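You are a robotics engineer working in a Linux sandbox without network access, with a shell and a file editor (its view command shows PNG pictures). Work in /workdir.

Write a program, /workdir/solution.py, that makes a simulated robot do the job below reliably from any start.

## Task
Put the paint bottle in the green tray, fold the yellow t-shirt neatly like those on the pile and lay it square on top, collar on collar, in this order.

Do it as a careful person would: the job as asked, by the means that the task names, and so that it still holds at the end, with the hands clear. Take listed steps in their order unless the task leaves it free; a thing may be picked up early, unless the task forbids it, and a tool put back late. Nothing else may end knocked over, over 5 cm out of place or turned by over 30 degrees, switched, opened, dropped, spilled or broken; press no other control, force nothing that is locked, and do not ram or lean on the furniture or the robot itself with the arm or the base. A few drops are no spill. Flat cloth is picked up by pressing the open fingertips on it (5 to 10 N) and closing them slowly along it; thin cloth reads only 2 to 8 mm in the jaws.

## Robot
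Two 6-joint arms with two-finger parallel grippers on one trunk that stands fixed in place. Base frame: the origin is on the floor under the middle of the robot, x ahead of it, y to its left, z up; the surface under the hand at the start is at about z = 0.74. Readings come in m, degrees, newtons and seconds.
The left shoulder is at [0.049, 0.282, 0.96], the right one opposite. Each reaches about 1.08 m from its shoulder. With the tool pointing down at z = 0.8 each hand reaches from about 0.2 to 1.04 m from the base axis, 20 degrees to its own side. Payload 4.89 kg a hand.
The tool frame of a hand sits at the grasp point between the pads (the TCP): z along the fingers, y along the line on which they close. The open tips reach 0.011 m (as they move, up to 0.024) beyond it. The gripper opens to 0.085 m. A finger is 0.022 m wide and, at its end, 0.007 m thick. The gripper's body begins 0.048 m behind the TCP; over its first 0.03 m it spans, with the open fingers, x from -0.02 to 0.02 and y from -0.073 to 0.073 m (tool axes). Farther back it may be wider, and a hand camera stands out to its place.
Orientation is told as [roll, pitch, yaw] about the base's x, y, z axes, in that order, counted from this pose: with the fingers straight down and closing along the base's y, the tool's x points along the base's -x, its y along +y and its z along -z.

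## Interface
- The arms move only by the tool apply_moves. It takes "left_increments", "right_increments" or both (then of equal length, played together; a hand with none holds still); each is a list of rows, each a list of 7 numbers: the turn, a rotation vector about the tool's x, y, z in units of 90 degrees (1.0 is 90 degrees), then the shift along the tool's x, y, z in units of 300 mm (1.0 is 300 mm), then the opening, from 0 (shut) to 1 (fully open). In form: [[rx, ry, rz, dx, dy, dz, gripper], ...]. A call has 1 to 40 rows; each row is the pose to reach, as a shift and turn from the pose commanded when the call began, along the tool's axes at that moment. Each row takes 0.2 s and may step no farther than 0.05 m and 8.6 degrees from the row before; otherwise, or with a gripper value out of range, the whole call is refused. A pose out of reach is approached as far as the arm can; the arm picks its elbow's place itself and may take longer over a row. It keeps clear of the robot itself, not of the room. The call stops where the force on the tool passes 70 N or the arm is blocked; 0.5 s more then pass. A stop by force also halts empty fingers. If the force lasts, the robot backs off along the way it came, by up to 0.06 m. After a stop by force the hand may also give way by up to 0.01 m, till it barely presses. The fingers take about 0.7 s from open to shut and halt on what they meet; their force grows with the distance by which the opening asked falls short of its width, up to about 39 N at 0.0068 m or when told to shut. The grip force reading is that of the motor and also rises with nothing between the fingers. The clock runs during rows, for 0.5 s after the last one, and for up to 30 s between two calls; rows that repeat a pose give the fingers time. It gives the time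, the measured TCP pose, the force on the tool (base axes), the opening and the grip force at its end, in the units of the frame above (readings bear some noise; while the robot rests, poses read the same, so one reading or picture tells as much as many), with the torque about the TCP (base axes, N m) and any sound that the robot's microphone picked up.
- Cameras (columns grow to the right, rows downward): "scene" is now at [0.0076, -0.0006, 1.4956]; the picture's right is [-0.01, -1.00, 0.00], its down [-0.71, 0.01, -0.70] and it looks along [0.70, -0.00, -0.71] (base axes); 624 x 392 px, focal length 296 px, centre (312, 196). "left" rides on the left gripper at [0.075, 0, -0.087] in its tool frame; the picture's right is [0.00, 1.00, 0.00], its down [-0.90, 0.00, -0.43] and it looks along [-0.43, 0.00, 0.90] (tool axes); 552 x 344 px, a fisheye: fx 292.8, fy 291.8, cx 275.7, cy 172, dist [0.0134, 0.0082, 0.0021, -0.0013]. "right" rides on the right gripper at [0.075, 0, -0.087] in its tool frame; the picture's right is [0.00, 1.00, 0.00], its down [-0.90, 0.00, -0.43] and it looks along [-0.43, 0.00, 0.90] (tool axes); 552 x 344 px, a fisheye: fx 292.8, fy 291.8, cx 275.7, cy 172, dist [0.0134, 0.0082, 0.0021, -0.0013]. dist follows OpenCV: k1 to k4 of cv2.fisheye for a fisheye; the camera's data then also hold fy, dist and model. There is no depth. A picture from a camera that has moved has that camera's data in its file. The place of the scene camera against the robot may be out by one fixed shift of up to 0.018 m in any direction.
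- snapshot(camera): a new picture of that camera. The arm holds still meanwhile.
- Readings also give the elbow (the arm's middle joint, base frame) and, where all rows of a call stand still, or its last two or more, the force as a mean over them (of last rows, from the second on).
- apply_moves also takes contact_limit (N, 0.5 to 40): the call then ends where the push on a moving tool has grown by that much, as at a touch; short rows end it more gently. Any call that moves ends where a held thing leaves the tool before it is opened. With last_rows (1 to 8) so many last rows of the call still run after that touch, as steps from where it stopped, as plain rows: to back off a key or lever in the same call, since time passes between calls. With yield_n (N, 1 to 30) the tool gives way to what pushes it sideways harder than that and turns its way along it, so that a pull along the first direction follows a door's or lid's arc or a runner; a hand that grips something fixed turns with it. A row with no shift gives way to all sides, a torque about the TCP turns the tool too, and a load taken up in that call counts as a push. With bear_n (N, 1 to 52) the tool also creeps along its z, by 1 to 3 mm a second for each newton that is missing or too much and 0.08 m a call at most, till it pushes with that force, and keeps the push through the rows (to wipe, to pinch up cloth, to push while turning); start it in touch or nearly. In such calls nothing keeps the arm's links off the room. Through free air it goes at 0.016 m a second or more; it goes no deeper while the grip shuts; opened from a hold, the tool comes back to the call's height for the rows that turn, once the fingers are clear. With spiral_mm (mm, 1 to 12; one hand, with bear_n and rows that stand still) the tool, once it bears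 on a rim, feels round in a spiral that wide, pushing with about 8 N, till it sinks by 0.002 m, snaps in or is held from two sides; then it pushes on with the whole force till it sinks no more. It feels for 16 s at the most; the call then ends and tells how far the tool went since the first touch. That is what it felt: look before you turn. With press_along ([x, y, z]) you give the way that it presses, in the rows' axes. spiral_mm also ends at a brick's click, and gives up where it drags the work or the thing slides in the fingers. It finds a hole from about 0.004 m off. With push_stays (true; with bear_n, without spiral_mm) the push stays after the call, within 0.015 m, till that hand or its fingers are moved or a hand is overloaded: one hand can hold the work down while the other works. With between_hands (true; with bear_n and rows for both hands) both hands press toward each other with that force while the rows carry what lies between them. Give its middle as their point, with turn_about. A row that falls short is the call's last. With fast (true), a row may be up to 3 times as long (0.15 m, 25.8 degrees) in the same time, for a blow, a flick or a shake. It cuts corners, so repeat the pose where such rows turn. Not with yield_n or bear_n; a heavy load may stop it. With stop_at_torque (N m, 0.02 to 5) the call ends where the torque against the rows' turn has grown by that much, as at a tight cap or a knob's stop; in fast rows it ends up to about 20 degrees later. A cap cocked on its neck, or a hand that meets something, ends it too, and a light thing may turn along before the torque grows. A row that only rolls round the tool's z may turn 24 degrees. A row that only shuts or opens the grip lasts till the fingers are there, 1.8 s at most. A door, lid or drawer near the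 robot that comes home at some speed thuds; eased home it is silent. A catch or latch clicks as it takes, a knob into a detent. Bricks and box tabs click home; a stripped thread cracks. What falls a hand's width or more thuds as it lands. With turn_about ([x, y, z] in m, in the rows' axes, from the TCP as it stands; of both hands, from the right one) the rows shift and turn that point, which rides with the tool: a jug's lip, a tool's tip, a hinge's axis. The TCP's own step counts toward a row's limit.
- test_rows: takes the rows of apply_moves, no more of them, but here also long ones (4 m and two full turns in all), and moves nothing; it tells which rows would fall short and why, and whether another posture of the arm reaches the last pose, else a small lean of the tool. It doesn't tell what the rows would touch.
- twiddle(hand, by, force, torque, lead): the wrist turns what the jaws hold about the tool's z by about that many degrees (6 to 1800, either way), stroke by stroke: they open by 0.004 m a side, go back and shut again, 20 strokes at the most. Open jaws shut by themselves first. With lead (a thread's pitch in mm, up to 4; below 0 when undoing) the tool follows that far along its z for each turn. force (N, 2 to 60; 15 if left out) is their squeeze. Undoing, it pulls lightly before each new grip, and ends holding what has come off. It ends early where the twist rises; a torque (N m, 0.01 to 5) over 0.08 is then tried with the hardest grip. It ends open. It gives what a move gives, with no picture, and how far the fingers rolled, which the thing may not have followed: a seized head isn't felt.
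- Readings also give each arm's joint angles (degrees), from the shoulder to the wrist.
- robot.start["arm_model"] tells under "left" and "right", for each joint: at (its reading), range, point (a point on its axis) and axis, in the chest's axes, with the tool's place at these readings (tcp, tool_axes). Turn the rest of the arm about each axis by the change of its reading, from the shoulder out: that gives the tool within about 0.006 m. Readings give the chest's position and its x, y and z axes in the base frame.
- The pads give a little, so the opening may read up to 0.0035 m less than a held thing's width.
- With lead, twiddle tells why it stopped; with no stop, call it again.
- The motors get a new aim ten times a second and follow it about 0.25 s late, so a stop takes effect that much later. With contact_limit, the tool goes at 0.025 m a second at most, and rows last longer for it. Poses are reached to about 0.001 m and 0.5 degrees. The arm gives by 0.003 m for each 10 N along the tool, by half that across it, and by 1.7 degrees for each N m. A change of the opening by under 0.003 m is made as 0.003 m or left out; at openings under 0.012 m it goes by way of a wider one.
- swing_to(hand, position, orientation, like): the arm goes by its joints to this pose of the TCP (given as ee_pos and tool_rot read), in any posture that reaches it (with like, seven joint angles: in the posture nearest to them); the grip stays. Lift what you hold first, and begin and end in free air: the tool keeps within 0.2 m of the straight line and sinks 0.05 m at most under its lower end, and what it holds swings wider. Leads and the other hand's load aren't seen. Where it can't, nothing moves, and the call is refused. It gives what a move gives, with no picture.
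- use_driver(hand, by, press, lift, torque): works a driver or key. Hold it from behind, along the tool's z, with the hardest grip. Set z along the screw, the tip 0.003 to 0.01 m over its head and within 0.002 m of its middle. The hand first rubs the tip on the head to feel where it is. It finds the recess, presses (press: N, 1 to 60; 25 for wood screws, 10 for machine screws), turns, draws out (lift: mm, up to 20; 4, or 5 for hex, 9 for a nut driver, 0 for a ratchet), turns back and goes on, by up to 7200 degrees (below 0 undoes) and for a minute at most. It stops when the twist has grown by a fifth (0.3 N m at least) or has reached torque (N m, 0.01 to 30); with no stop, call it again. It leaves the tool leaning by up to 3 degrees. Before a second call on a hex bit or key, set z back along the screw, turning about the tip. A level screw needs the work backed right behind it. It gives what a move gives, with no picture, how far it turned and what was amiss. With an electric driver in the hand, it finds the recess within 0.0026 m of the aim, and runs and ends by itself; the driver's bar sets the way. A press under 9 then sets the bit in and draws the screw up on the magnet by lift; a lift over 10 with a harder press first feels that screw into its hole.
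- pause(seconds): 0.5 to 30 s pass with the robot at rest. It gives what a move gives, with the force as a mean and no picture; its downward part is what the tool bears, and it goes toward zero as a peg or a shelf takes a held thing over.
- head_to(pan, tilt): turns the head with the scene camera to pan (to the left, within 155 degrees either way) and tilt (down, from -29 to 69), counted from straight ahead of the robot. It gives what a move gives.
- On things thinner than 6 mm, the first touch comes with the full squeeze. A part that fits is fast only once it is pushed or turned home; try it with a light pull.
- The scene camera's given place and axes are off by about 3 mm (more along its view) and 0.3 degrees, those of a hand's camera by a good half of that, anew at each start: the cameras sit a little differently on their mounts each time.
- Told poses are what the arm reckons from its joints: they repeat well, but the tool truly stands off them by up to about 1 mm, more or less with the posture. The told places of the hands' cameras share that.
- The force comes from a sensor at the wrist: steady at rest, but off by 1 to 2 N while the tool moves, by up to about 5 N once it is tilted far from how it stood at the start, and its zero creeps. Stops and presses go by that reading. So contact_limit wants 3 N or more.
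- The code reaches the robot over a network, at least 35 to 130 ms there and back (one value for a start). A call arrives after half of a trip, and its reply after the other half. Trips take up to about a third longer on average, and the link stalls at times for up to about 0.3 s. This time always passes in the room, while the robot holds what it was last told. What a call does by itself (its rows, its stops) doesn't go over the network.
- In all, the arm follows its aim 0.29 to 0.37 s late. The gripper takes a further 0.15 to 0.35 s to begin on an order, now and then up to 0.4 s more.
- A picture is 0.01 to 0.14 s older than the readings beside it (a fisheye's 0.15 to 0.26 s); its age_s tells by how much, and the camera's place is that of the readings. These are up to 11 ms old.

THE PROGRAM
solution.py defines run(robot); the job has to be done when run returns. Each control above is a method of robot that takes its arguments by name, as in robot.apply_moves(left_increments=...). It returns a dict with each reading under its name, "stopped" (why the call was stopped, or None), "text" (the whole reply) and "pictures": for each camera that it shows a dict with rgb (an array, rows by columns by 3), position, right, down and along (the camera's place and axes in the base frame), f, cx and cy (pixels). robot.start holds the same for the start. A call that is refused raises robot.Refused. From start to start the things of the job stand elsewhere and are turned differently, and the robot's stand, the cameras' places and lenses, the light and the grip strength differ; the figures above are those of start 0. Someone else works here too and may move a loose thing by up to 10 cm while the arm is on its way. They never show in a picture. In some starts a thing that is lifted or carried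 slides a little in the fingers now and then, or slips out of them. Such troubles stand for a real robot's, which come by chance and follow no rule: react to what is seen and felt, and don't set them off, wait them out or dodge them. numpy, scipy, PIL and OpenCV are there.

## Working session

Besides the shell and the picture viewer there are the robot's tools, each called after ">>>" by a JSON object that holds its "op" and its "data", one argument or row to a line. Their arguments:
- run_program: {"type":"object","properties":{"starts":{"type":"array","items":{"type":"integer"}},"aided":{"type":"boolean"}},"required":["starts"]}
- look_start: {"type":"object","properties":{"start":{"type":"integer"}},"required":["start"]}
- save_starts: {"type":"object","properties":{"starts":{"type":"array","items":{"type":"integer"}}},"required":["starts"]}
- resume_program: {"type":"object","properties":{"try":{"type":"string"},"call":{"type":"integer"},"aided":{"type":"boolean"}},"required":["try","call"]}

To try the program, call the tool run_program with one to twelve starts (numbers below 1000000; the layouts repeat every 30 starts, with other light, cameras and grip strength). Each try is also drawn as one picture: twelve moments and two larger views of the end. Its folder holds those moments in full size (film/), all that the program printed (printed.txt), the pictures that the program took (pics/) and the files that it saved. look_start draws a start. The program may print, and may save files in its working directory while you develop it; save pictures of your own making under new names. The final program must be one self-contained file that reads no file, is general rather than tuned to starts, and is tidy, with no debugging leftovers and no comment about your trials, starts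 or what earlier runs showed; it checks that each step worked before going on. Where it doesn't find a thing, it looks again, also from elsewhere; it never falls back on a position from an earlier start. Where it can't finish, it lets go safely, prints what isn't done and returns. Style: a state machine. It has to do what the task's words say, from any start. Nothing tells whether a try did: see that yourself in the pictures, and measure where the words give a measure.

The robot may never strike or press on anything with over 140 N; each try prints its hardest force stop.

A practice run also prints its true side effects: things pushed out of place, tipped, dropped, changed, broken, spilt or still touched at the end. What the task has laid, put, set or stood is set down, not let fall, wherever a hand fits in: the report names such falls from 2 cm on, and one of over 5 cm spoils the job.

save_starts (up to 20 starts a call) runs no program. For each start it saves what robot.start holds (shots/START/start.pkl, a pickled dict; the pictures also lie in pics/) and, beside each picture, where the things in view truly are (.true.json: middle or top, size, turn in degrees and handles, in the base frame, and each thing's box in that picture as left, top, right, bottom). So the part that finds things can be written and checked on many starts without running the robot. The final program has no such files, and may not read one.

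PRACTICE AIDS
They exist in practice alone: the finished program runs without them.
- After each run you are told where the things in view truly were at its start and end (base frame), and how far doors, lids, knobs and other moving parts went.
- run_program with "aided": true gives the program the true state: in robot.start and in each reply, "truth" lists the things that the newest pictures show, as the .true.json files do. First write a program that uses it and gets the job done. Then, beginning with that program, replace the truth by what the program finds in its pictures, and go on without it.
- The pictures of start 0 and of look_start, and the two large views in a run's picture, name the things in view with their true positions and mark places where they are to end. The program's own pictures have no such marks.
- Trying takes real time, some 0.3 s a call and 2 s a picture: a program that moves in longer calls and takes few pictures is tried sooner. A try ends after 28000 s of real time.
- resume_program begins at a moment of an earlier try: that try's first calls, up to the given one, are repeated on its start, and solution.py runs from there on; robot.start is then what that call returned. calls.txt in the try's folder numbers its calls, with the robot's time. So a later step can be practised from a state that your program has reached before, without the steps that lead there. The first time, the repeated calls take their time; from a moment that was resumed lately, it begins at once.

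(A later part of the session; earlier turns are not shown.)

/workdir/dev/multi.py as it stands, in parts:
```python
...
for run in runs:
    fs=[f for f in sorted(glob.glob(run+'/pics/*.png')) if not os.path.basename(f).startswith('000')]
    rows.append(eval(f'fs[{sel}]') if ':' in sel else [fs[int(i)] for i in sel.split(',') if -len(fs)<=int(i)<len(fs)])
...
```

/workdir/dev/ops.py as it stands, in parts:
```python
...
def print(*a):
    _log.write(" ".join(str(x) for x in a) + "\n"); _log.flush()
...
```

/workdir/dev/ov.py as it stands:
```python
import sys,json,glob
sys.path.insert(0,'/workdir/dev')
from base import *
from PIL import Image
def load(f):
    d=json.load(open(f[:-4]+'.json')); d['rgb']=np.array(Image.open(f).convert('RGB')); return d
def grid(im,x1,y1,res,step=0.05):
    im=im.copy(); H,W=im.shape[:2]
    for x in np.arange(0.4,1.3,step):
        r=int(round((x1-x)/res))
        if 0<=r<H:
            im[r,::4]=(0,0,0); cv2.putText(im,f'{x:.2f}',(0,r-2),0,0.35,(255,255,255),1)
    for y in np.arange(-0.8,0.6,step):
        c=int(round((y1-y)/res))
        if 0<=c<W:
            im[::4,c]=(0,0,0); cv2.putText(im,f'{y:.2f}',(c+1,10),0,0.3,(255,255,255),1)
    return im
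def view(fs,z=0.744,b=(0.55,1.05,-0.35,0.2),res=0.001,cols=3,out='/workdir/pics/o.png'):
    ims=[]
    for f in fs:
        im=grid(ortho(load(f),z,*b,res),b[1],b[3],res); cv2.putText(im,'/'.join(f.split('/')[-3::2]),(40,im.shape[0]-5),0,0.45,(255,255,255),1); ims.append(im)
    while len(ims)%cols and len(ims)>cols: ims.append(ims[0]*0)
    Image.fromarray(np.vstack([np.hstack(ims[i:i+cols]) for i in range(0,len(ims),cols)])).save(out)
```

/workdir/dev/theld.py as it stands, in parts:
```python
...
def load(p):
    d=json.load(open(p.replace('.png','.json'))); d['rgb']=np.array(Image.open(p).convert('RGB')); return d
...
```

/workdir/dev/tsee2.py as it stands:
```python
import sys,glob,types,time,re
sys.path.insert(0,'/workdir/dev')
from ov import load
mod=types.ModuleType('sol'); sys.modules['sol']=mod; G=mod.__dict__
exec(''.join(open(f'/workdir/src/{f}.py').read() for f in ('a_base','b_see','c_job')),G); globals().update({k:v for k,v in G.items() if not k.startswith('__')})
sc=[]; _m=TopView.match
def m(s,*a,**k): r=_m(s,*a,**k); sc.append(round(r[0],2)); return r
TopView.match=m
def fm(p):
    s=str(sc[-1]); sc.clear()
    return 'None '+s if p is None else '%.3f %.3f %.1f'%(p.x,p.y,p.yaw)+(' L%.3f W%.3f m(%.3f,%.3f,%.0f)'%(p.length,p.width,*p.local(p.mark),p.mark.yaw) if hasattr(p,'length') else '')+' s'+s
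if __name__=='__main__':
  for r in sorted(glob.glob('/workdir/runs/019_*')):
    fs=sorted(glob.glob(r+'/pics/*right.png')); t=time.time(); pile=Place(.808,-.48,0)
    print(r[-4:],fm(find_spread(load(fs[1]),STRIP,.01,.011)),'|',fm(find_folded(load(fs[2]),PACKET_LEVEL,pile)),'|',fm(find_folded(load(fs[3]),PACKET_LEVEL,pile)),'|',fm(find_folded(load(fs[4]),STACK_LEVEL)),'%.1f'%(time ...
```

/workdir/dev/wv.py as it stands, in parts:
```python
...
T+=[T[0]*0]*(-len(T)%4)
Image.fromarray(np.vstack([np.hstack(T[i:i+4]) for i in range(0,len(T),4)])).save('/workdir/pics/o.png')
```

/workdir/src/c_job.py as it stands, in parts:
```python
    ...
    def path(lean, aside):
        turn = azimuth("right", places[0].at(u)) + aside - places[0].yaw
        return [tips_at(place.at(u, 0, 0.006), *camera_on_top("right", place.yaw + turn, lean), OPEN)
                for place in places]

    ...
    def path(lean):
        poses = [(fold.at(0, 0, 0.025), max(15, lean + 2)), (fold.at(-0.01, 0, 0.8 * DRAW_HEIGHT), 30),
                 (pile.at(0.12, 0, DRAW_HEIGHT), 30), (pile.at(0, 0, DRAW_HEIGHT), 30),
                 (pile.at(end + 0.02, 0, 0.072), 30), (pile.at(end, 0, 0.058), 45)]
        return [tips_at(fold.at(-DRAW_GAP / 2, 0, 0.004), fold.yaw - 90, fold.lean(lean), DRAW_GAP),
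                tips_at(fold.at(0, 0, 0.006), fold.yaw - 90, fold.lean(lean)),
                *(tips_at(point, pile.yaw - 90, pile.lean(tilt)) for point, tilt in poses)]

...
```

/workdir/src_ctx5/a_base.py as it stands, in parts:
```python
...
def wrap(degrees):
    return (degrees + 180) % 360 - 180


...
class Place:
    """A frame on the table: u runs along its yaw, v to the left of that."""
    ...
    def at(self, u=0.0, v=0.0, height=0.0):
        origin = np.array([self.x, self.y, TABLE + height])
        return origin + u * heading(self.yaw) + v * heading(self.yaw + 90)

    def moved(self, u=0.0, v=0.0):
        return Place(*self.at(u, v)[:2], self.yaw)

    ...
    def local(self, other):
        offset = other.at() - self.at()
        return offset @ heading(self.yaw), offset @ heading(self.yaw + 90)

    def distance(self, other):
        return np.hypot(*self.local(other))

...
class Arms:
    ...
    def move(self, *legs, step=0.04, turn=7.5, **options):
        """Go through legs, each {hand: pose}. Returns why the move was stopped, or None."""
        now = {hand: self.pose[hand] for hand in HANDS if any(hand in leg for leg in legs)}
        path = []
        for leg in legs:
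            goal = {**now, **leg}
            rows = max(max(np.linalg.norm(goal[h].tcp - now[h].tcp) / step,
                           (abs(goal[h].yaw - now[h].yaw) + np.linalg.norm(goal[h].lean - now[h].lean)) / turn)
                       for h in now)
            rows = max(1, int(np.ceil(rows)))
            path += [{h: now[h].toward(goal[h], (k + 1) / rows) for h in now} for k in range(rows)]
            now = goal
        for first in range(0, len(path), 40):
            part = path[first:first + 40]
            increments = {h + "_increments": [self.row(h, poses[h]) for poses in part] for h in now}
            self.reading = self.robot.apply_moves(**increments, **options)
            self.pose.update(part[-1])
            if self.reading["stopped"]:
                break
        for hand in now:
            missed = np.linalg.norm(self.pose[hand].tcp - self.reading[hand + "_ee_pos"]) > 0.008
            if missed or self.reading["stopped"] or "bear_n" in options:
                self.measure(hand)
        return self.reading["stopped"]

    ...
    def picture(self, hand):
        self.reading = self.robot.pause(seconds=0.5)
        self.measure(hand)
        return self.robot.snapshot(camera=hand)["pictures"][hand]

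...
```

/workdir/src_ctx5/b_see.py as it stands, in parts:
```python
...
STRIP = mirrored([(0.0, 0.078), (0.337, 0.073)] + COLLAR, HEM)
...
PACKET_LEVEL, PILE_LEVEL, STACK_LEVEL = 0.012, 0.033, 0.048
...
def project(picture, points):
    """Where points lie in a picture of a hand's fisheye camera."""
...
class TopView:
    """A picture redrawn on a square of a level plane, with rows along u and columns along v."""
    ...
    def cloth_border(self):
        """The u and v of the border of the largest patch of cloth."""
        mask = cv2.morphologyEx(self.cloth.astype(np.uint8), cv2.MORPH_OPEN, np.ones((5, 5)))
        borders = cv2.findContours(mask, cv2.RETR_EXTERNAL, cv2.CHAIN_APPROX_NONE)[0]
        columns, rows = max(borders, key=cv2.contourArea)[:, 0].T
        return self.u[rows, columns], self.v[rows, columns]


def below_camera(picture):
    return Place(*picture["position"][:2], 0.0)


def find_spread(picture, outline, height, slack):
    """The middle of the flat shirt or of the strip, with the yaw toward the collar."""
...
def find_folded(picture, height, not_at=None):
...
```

```bash
cd /workdir && cat > dev/fin.py <<'EOF'
"""fin.py NNN col... : sheet from an unaided run's own pictures. col = strip, pk0, pk, pile, st0, st (last). prints measures"""
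import sys,glob,re,os
sys.path.insert(0,'/workdir/dev')
from tsee2 import *
from PIL import Image
def shots(r):
    fs=[f for f in sorted(glob.glob(r+'/pics/*.png')) if not os.path.basename(f).startswith('000')]
    gaps=[]; n=0
    for l in open(r+'/calls.txt'):
        if 'snapshot' in l: gaps.append(n); n=0
        elif 'apply_moves' in l: n+=1
    assert len(gaps)==len(fs),(r,len(gaps),len(fs))
    return fs,gaps
def pick(r):
    fs,gaps=shots(r); out={}
    # the draw: a long run of moves that follows two plain looks
    ds=[i for i in range(3,len(fs)) if gaps[i]>=7 and gaps[i-1]<=2 and gaps[i-2]<=2 and gaps[i-3]>=5]
    d=ds[-1]; out.update(st0=fs[d],pk=fs[d-1],pile=fs[d-2]); e=d
    while e+1<len(fs) and gaps[e+1]>=4: e+=1
    out['st']=fs[e]; out['st1']=fs[max(d,e-1)]; out['n']=e-d
    big=[i for i in range(d) if gaps[i]>=7 and i+1<d]
    out['pk0']=fs[big[-1]]; out['strip']=fs[big[-2]]
    return out
def draw(pic,p,lev,label,half=.12,px=.0009,L=.089):
    n=266; px=2*half/n; t=half-np.arange(n)*px; U,V=np.meshgrid(t,t,indexing='ij')
    im=cv2.remap(np.ascontiguousarray(pic['rgb']),*project(pic,p.at(U[...,None],V[...,None],lev)),cv2.INTER_CUBIC)
    im=(255*(im/255.)**1.6).astype(np.uint8)
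    for e,c in ((0,(255,0,255)),(.025,(0,255,255))):
        a,b=L+e,.0815+e; cv2.rectangle(im,(int((half-b)/px),int((half-a)/px)),(int((half+b)/px),int((half+a)/px)),c,1)
    cv2.putText(im,label,(3,n-4),0,.45,(255,255,255),1); return im
f=lambda a:'('+','.join('%d'%round(x) for x in a)+')'
def one(a):
    r,cols=a; n=r.split('start')[-1]
    try: P=pick(r)
    except Exception as e: return n+' no draw '+repr(e),[np.zeros((266,266,3),np.uint8)]*len(cols)
    pics={k:load(v) for k,v in P.items() if k!='n'}
    cam=lambda k:below_camera(pics[k])
    pile=find_folded(pics['pile'],PILE_LEVEL); pk=find_folded(pics['pk'],PACKET_LEVEL)
    # tell the two apart: the packet is the farther one
    if pile is None or pk is None or pile.distance(pk)<.1:
        a=pile or pk; b=find_folded(pics['pk'],PACKET_LEVEL,a)
        if b.x>a.x: pk=b; pile=find_folded(pics['pile'],PILE_LEVEL,pk)
        else: pile=find_folded(pics['pile'],PILE_LEVEL,a); pk=find_folded(pics['pk'],PACKET_LEVEL,pile)
    elif pile.x>pk.x: pile,pk=find_folded(pics['pile'],PILE_LEVEL,pile),find_folded(pics['pk'],PACKET_LEVEL,pk)
    pk0=find_folded(pics['pk0'],PACKET_LEVEL,pile)
    s=f"{n} L{int(n)%30} pk0{f([pk0.length*1e3,pk0.width*1e3])} berth{f([*np.multiply(pile.local(pk),1e3),wrap(pk.yaw-pile.yaw)])}{f([pk.length*1e3,pk.width*1e3])} strokes {P['n']}"
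    for k in ('st0','st'):
        st=find_folded(pics[k],STACK_LEVEL); u,v=TopView(pics[k],pile,.14,STACK_LEVEL,.001).cloth_border()
        s+=f" | {k}"
        if st: s+=f" {f([st.length*1e3,st.width*1e3])} mk{f([*np.multiply(pile.local(st.mark),1e3),wrap(st.mark.yaw-pile.yaw)])}"
        s+=f" over[fold,collar,R,L]{f([-u.min()*1e3-89,u.max()*1e3-89,-v.min()*1e3-81.5,v.max()*1e3-81.5])}"
    T=[]
    for c in cols:
        if c=='strip': T.append(draw(pics[c],find_spread(pics[c],STRIP,.01,.011),.01,n+' '+c,half=.2,L=.178))
        else: T.append(draw(pics[c],dict(pk0=pk0,pk=pk).get(c,pile),dict(pk0=.012,pk=.012,pile=.033).get(c,.048),n+' '+c))
    return s,T
if __name__=='__main__':
    from multiprocessing import Pool
    runs=sorted(sum((glob.glob(f'/workdir/runs/{k}_*') for k in sys.argv[1].split(',')),[]),key=lambda p:int(p.split('start')[-1])); cols=sys.argv[2:] or ['st']
    with Pool(4) as p: R=p.map(one,[(r,cols) for r in runs])
    for s,_ in R: print(s)
    rows=[]
    for i in range(0,len(R),6):
        for c in range(len(cols)):
            row=[T[c] for _,T in R[i:i+6]]; rows.append(np.hstack(row+[row[0]*0]*(6-len(row))))
    Image.fromarray(np.vstack(rows)).save('/workdir/pics/o.png')
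EOF
python3 dev/fin.py 027 st0 st
```

```text
3000 L0 pk0(179,166) berth(224,7,2)(185,161) strokes 1 | st0 (192,169) mk(-27,6,-1) over[fold,collar,R,L](6,8,2,4) | st (189,171) mk(-28,5,-2) over[fold,collar,R,L](5,7,4,4)
3001 L1 pk0(177,167) berth(223,6,2)(184,162) strokes 2 | st0 (186,170) mk(-25,-1,-6) over[fold,collar,R,L](5,7,14,-6) | st (185,172) mk(-25,2,2) over[fold,collar,R,L](4,5,10,0)
3002 L2 pk0(174,167) berth(223,3,0)(186,166) strokes 2 | st0 (190,176) mk(-18,1,-5) over[fold,collar,R,L](3,13,12,0) | st (187,178) mk(-22,4,0) over[fold,collar,R,L](3,8,8,8)
3003 L3 pk0(180,170) berth(223,4,3)(185,167) strokes 2 | st0 (193,173) mk(-28,2,-5) over[fold,collar,R,L](8,9,8,2) | st (190,175) mk(-25,0,0) over[fold,collar,R,L](4,8,6,6)
3004 L4 pk0(176,164) berth(222,3,-1)(178,163) strokes 3 | st0 (187,177) mk(-28,-2,-4) over[fold,collar,R,L](5,5,12,2) | st (185,174) mk(-27,-1,0) over[fold,collar,R,L](4,3,6,6)
3006 L6 pk0(177,161) berth(223,7,0)(184,155) strokes 3 | st0 (193,168) mk(-27,6,8) over[fold,collar,R,L](8,8,0,6) | st (190,167) mk(-28,3,3) over[fold,collar,R,L](7,6,2,2)
3009 L9 pk0(176,158) berth(223,3,1)(182,154) strokes 3 | st0 (191,167) mk(-22,3,-4) over[fold,collar,R,L](2,12,6,-2) | st (185,166) mk(-26,-2,1) over[fold,collar,R,L](1,6,4,-2)
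3011 L11 pk0(177,167) berth(223,2,2)(181,164) strokes 2 | st0 (192,181) mk(-21,-2,-10) over[fold,collar,R,L](10,11,21,-2) | st (187,177) mk(-24,-2,-1) over[fold,collar,R,L](7,2,8,6)
3014 L14 pk0(172,163) berth(222,6,1)(181,156) strokes 2 | st0 (190,170) mk(-32,1,-3) over[fold,collar,R,L](13,3,14,-4) | st (188,167) mk(-29,2,1) over[fold,collar,R,L](11,4,10,-6)
3015 L15 pk0(182,185) berth(223,3,0)(187,190) strokes 3 | st0 (188,191) mk(-26,-12,-4) over[fold,collar,R,L](14,1,18,10) | st (186,185) mk(-29,4,1) over[fold,collar,R,L](11,-3,4,18)
3017 L17 pk0(186,159) berth(221,5,1)(187,159) strokes 2 | st0 (193,171) mk(-20,5,4) over[fold,collar,R,L](4,12,2,6) | st (190,172) mk(-24,0,4) over[fold,collar,R,L](5,9,6,4)
3020 L20 pk0(180,161) berth(223,5,4)(182,165) strokes 1 | st0 (191,160) mk(-26,5,-2) over[fold,collar,R,L](4,7,-4,2) | st (189,161) mk(-25,4,-1) over[fold,collar,R,L](1,7,-2,2)
```

View /workdir/pics/o.png

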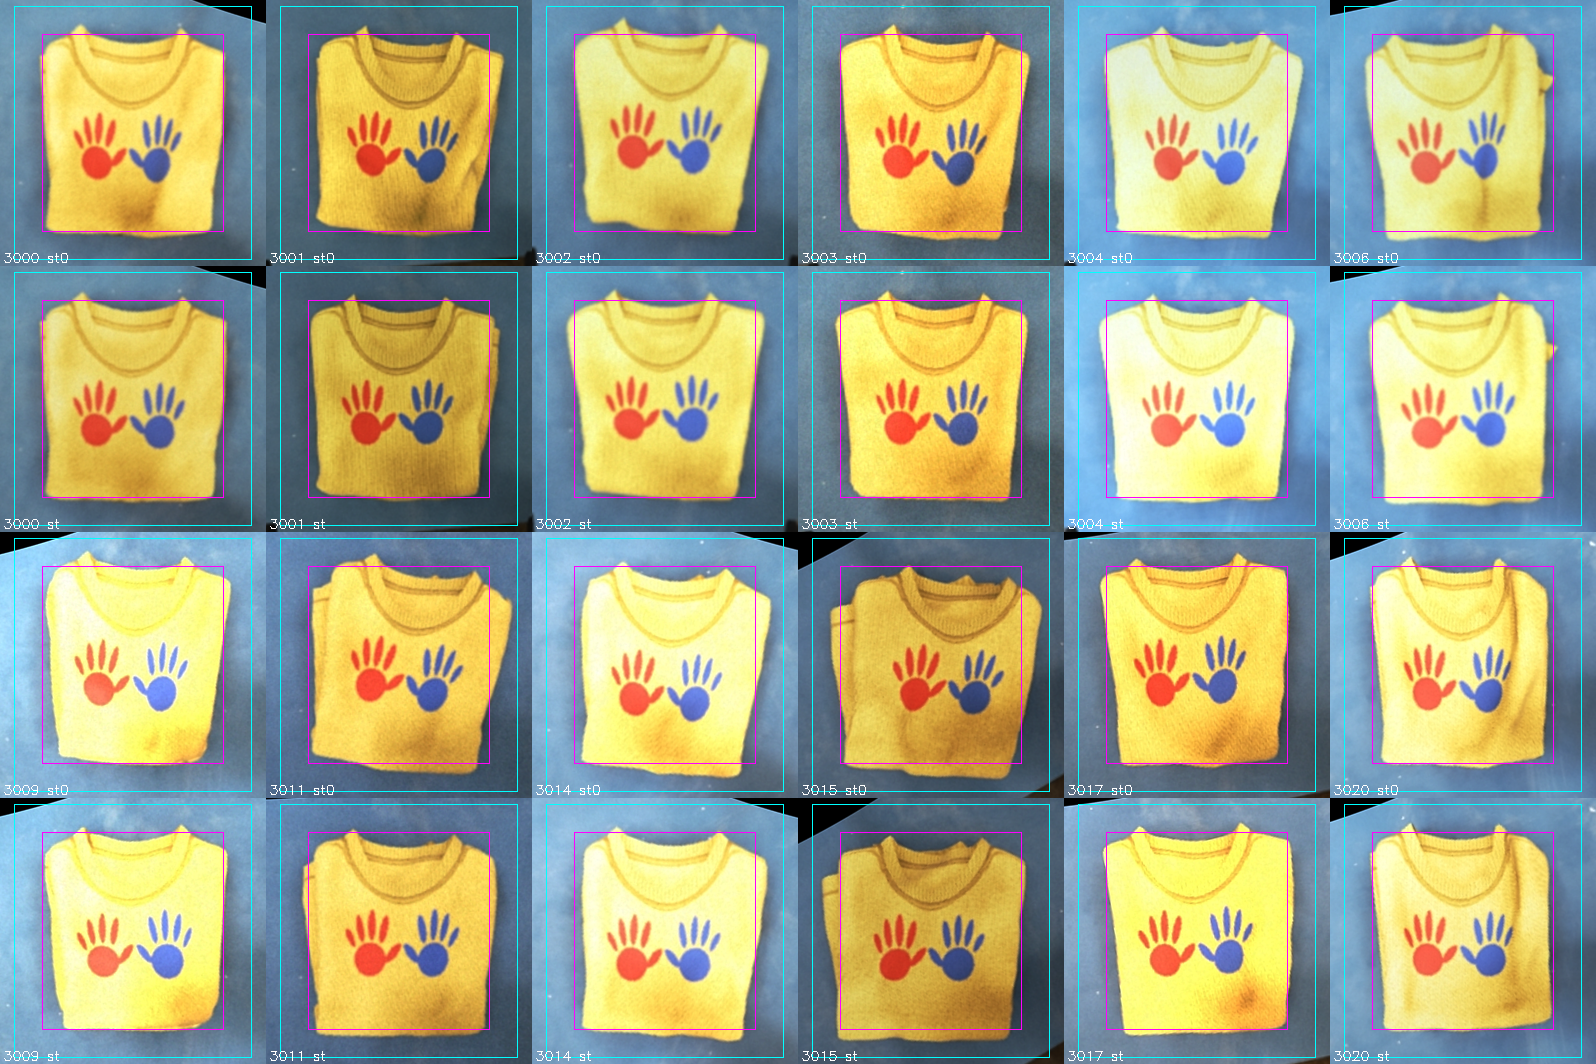

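```bash
cd /workdir; python3 dev/fin.py 027 strip pk0 >/dev/null
```

```text
multiprocessing.pool.RemoteTraceback: 
"""
Traceback (most recent call last):
  File "/workdir/dev/fin.py", line 54, in one
    if c=='strip': T.append(draw(pics[c],find_spread(pics[c],STRIP,.01,.011),.01,n+' '+c,half=.2,L=.178))
                            ~~~~^^^^^^^^^^^^^^^^^^^^^^^^^^^^^^^^^^^^^^^^^^^^^^^^^^^^^^^^^^^^^^^^^^^^^^^^
  File "/workdir/dev/fin.py", line 26, in draw
    im=cv2.remap(np.ascontiguousarray(pic['rgb']),*project(pic,p.at(U[...,None],V[...,None],lev)),cv2.INTER_CUBIC)
                                                               ^^^^
AttributeError: 'NoneType' object has no attribute 'at'
"""

The above exception was the direct cause of the following exception:

Traceback (most recent call last):
  File "/workdir/dev/fin.py", line 60, in <module>
    with Pool(4) as p: R=p.map(one,[(r,cols) for r in runs])
                         ~~~~~^^^^^^^^^^^^^^^^^^^^^^^^^^^^^^
AttributeError: 'NoneType' object has no attribute 'at'
```

View /workdir/pics/o.png

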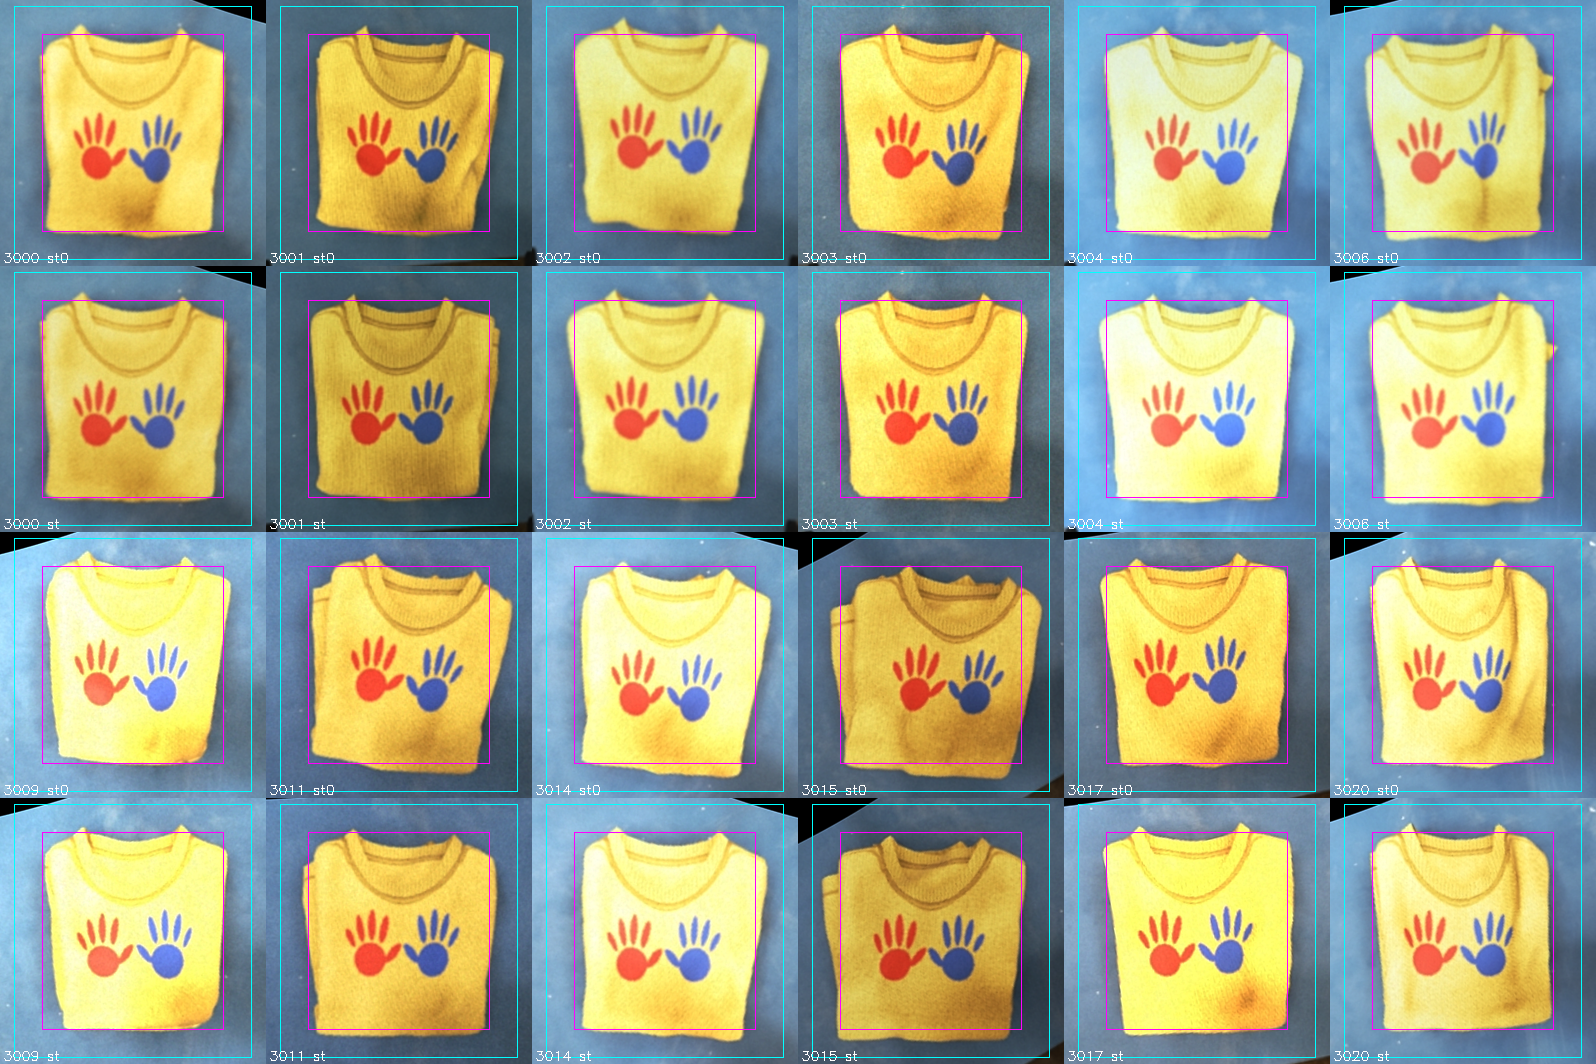

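```bash
cd /workdir && python3 - <<'EOF'
import sys; sys.path.insert(0,'dev')
from fin import *
for r in sorted(glob.glob('runs/027_*'))[::3]: print(r,shots(r)[1])
EOF
sed -i "s/big=\[i for i in range(d) if gaps\[i\]>=7 and i+1<d\]/big=[i for i in range(d) if gaps[i]>=7 and i+1<d]/" dev/fin.py
```

```text
runs/027_start3000 [1, 1, 1, 1, 7, 4, 1, 1, 9, 9, 1, 1, 5, 5, 1, 1, 7, 5, 1, 1]
runs/027_start3003 [1, 1, 1, 1, 6, 4, 1, 1, 8, 9, 1, 1, 5, 5, 1, 1, 7, 5, 5, 1, 1]
runs/027_start3009 [1, 1, 1, 1, 6, 4, 1, 1, 8, 9, 1, 1, 5, 5, 1, 1, 7, 5, 5, 5, 1, 1]
runs/027_start3015 [1, 1, 1, 1, 1, 6, 4, 1, 1, 9, 9, 1, 1, 5, 5, 5, 1, 1, 7, 5, 5, 5, 1, 1]
```

```bash
cd /workdir && python3 - <<'EOF'
import sys; sys.path.insert(0,'dev')
from fin import *
for r in sorted(glob.glob('runs/027_*')):
    P=pick(r); sc.clear(); p=find_spread(load(P['strip']),STRIP,.01,.011); print(r[-4:],P['strip'][-13:],sc,p is not None,shots(r)[1] if p is None else '')
EOF
```

```text
3000 057_right.png [0.8, 0.84] True 
3001 062_right.png [0.79, 0.84] True 
3002 057_right.png [0.74, 0.79] True 
3003 056_right.png [0.81, 0.84] True 
3004 058_right.png [0.81, 0.83] True 
3006 054_right.png [0.78, 0.8] True 
3009 054_right.png [0.7, 0.74] True 
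3011 079_right.png [0.85, 0.89] True 
3014 057_right.png [0.8, 0.85] True 
3015 061_right.png [0.81, 0.83] True 
3017 075_right.png [0.46, 0.46] False [1, 1, 1, 1, 1, 7, 4, 1, 1, 8, 9, 1, 1, 8, 5, 1, 1, 7, 5, 5, 1, 1]
3020 058_right.png [0.8, 0.84] True 
```

```bash
cd /workdir && python3 - <<'EOF'
import sys; sys.path.insert(0,'dev')
from fin import *
for n in (3011,3017):
    r=f'runs/027_start{n}'; fs,g=shots(r); print(n,[(os.path.basename(a)[:5],b) for a,b in zip(fs,g)])
EOF
sed -n 62,80p runs/027_start3017/calls.txt; sed -n 8,40p runs/027_start3011/calls.txt | tr '\n' ';'
python3 - <<'EOF'
p='/workdir/dev/fin.py'; s=open(p).read()
s=s.replace("out['pk0']=fs[big[-1]]; out['strip']=fs[big[-2]]","k=[i for i in big if i-1 in big][-1]; out['pk0']=fs[k]; out['strip']=fs[k-1]")
open(p,'w').write(s)
EOF
cd /workdir; python3 dev/fin.py 027 strip pk0 | grep 3017
```

```text
3011 [('004_r', 1), ('008_r', 1), ('012_l', 1), ('016_r', 1), ('019_r', 1), ('033_l', 9), ('037_r', 1), ('041_r', 1), ('051_r', 6), ('059_l', 4), ('062_l', 1), ('066_r', 1), ('079_r', 7), ('093_r', 9), ('097_r', 1), ('100_r', 1), ('108_r', 5), ('116_r', 5), ('119_r', 1), ('122_r', 1), ('133_r', 7), ('141_r', 5), ('149_r', 5), ('152_l', 1), ('155_l', 1)]
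3017 [('004_r', 1), ('008_r', 1), ('012_l', 1), ('016_r', 1), ('019_r', 1), ('030_r', 7), ('039_l', 4), ('042_l', 1), ('046_r', 1), ('060_r', 8), ('075_r', 9), ('079_r', 1), ('082_r', 1), ('094_r', 8), ('102_r', 5), ('105_r', 1), ('109_r', 1), ('119_r', 7), ('127_r', 5), ('135_r', 5), ('139_l', 1), ('142_l', 1)]
62 173.7 s pause
63 173.8 s snapshot
64 176.2 s apply_moves
65 177.5 s apply_moves
66 178.8 s apply_moves
67 185.2 s apply_moves
68 186.5 s apply_moves
69 188.0 s apply_moves
70 189.2 s apply_moves
71 191.1 s apply_moves
72 192.2 s pause
73 192.3 s snapshot
74 194.7 s apply_moves
75 196.0 s apply_moves
76 197.3 s apply_moves
77 201.3 s apply_moves
78 204.2 s apply_moves
79 205.3 s pause
80 205.4 s snapshot
8 23.3 s pause;9 23.4 s snapshot;10 31.3 s apply_moves;11 32.4 s pause;12 32.5 s snapshot;13 34.9 s apply_moves;14 36.1 s pause;15 36.2 s snapshot;16 41.5 s apply_moves;17 43.7 s apply_moves;18 44.8 s apply_moves;19 45.7 s apply_moves;20 47.3 s apply_moves;21 48.4 s apply_moves;22 50.5 s apply_moves;23 51.8 s apply_moves;24 59.7 s apply_moves;25 60.8 s pause;26 60.9 s snapshot;27 68.4 s apply_moves;28 69.5 s pause;29 69.5 s snapshot;30 72.8 s apply_moves;31 73.9 s pause;32 74.0 s snapshot;33 79.3 s apply_moves;34 81.4 s apply_moves;35 82.5 s apply_moves;36 83.5 s apply_moves;37 85.2 s apply_moves;38 86.9 s apply_moves;39 88.0 s pause;40 88.0 s snapshot;3017 L17 pk0(182,168) berth(221,5,1)(187,159) strokes 2 | st0 (193,171) mk(-20,5,4) over[fold,collar,R,L](4,12,2,6) | st (190,172) mk(-24,0,4) over[fold,collar,R,L](5,9,6,4)
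```

View /workdir/pics/o.png

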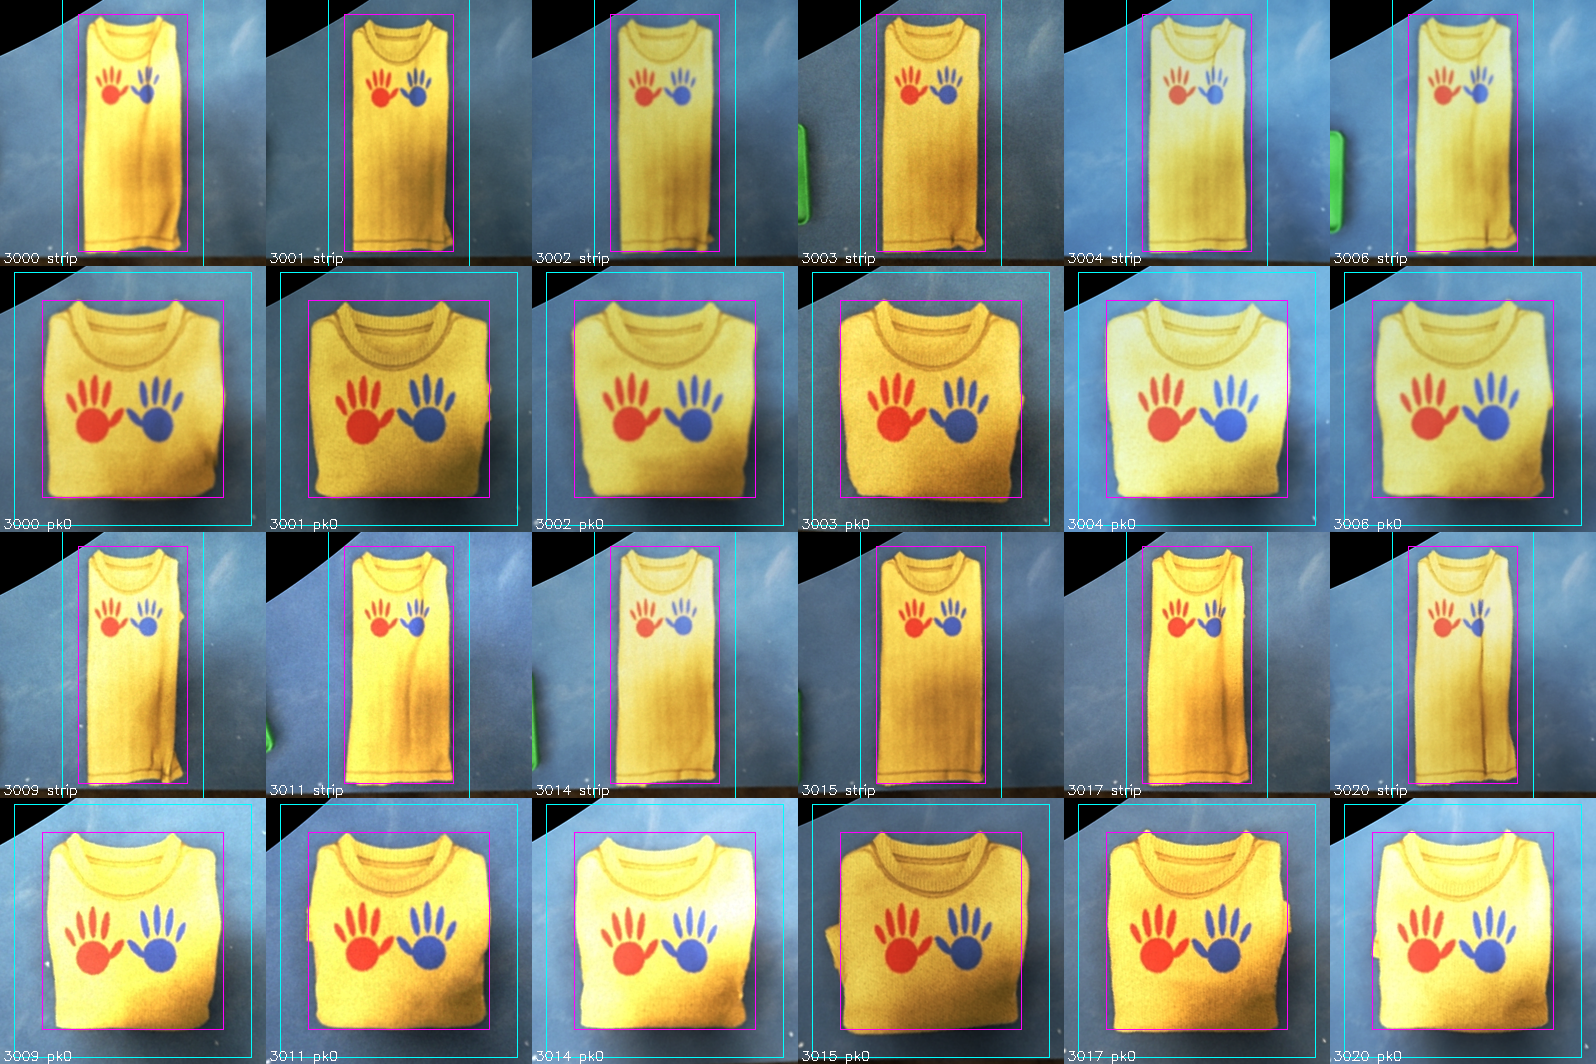

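```bash
cd /workdir; ls runs/027_start3020/film; python3 -c "
from PIL import Image
im=Image.open('runs/027_start3020/film.png'); print(im.size)"
```

```text
00_0s.png
01_26s.png
02_37s.png
03_55s.png
04_75s.png
05_102s.png
06_126s.png
07_158s.png
08_178s.png
09_210s.png
10_241s.png
11_271s.png
(1280, 1000)
```

View /workdir/runs/027_start3020/film.png

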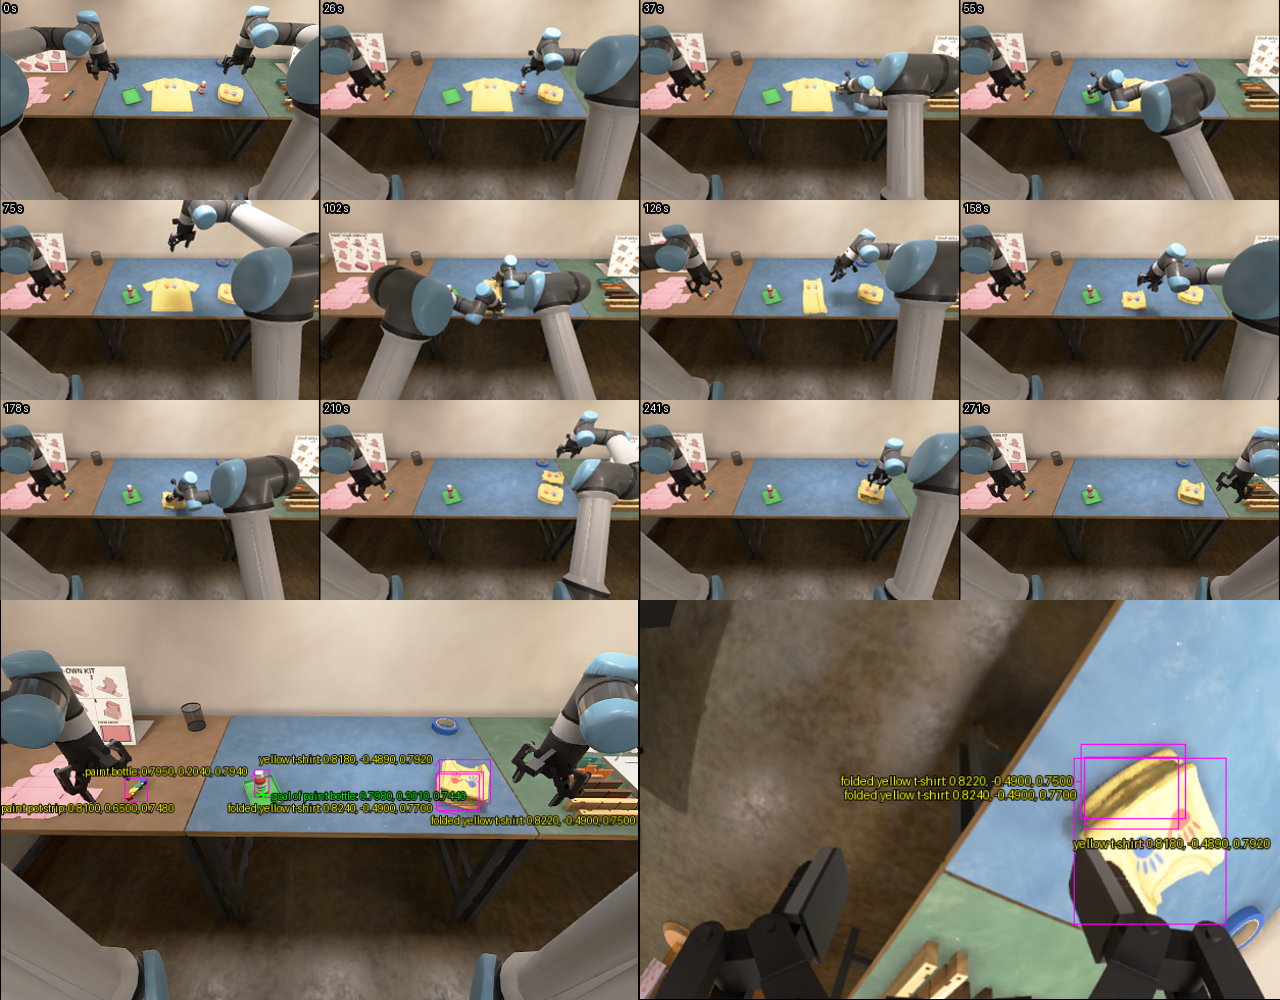

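```bash
cd /workdir && python3 - <<'EOF'
import sys; sys.path.insert(0,'dev')
from fin import *
T=[]
for n,k in ((3020,'pile'),(3020,'pk'),(3020,'st'),(3006,'pk'),(3006,'st'),(3015,'st')):
    P=pick(f'runs/027_start{n}'); im=load(P[k])['rgb'][::-1,::-1]
    c=im[172-105:172+105,276-105:276+105] if k!='x' else im
    pic=load(P[k]); lev=dict(pile=.033,pk=.012,st=.048)[k]
    p=Place(*{3020:(.824,-.49,-22),3006:(.815,-.416,-10)}.get(n,(.752,-.479,-29)))
    if k=='pk': p=p.moved(.223)
    t=.115-np.arange(460)*.0005; U,V=np.meshgrid(t,t,indexing='ij')
    a=cv2.remap(np.ascontiguousarray(pic['rgb']),*project(pic,p.at(U[...,None],V[...,None],lev)),cv2.INTER_CUBIC)
    cv2.putText(a,f'{n} {k}',(3,450),0,.6,(255,255,255),1); T.append(a)
Image.fromarray(np.vstack([np.hstack(T[:3]),np.hstack(T[3:])])).save('pics/o.png')
EOF
```

```text
(no output)
```

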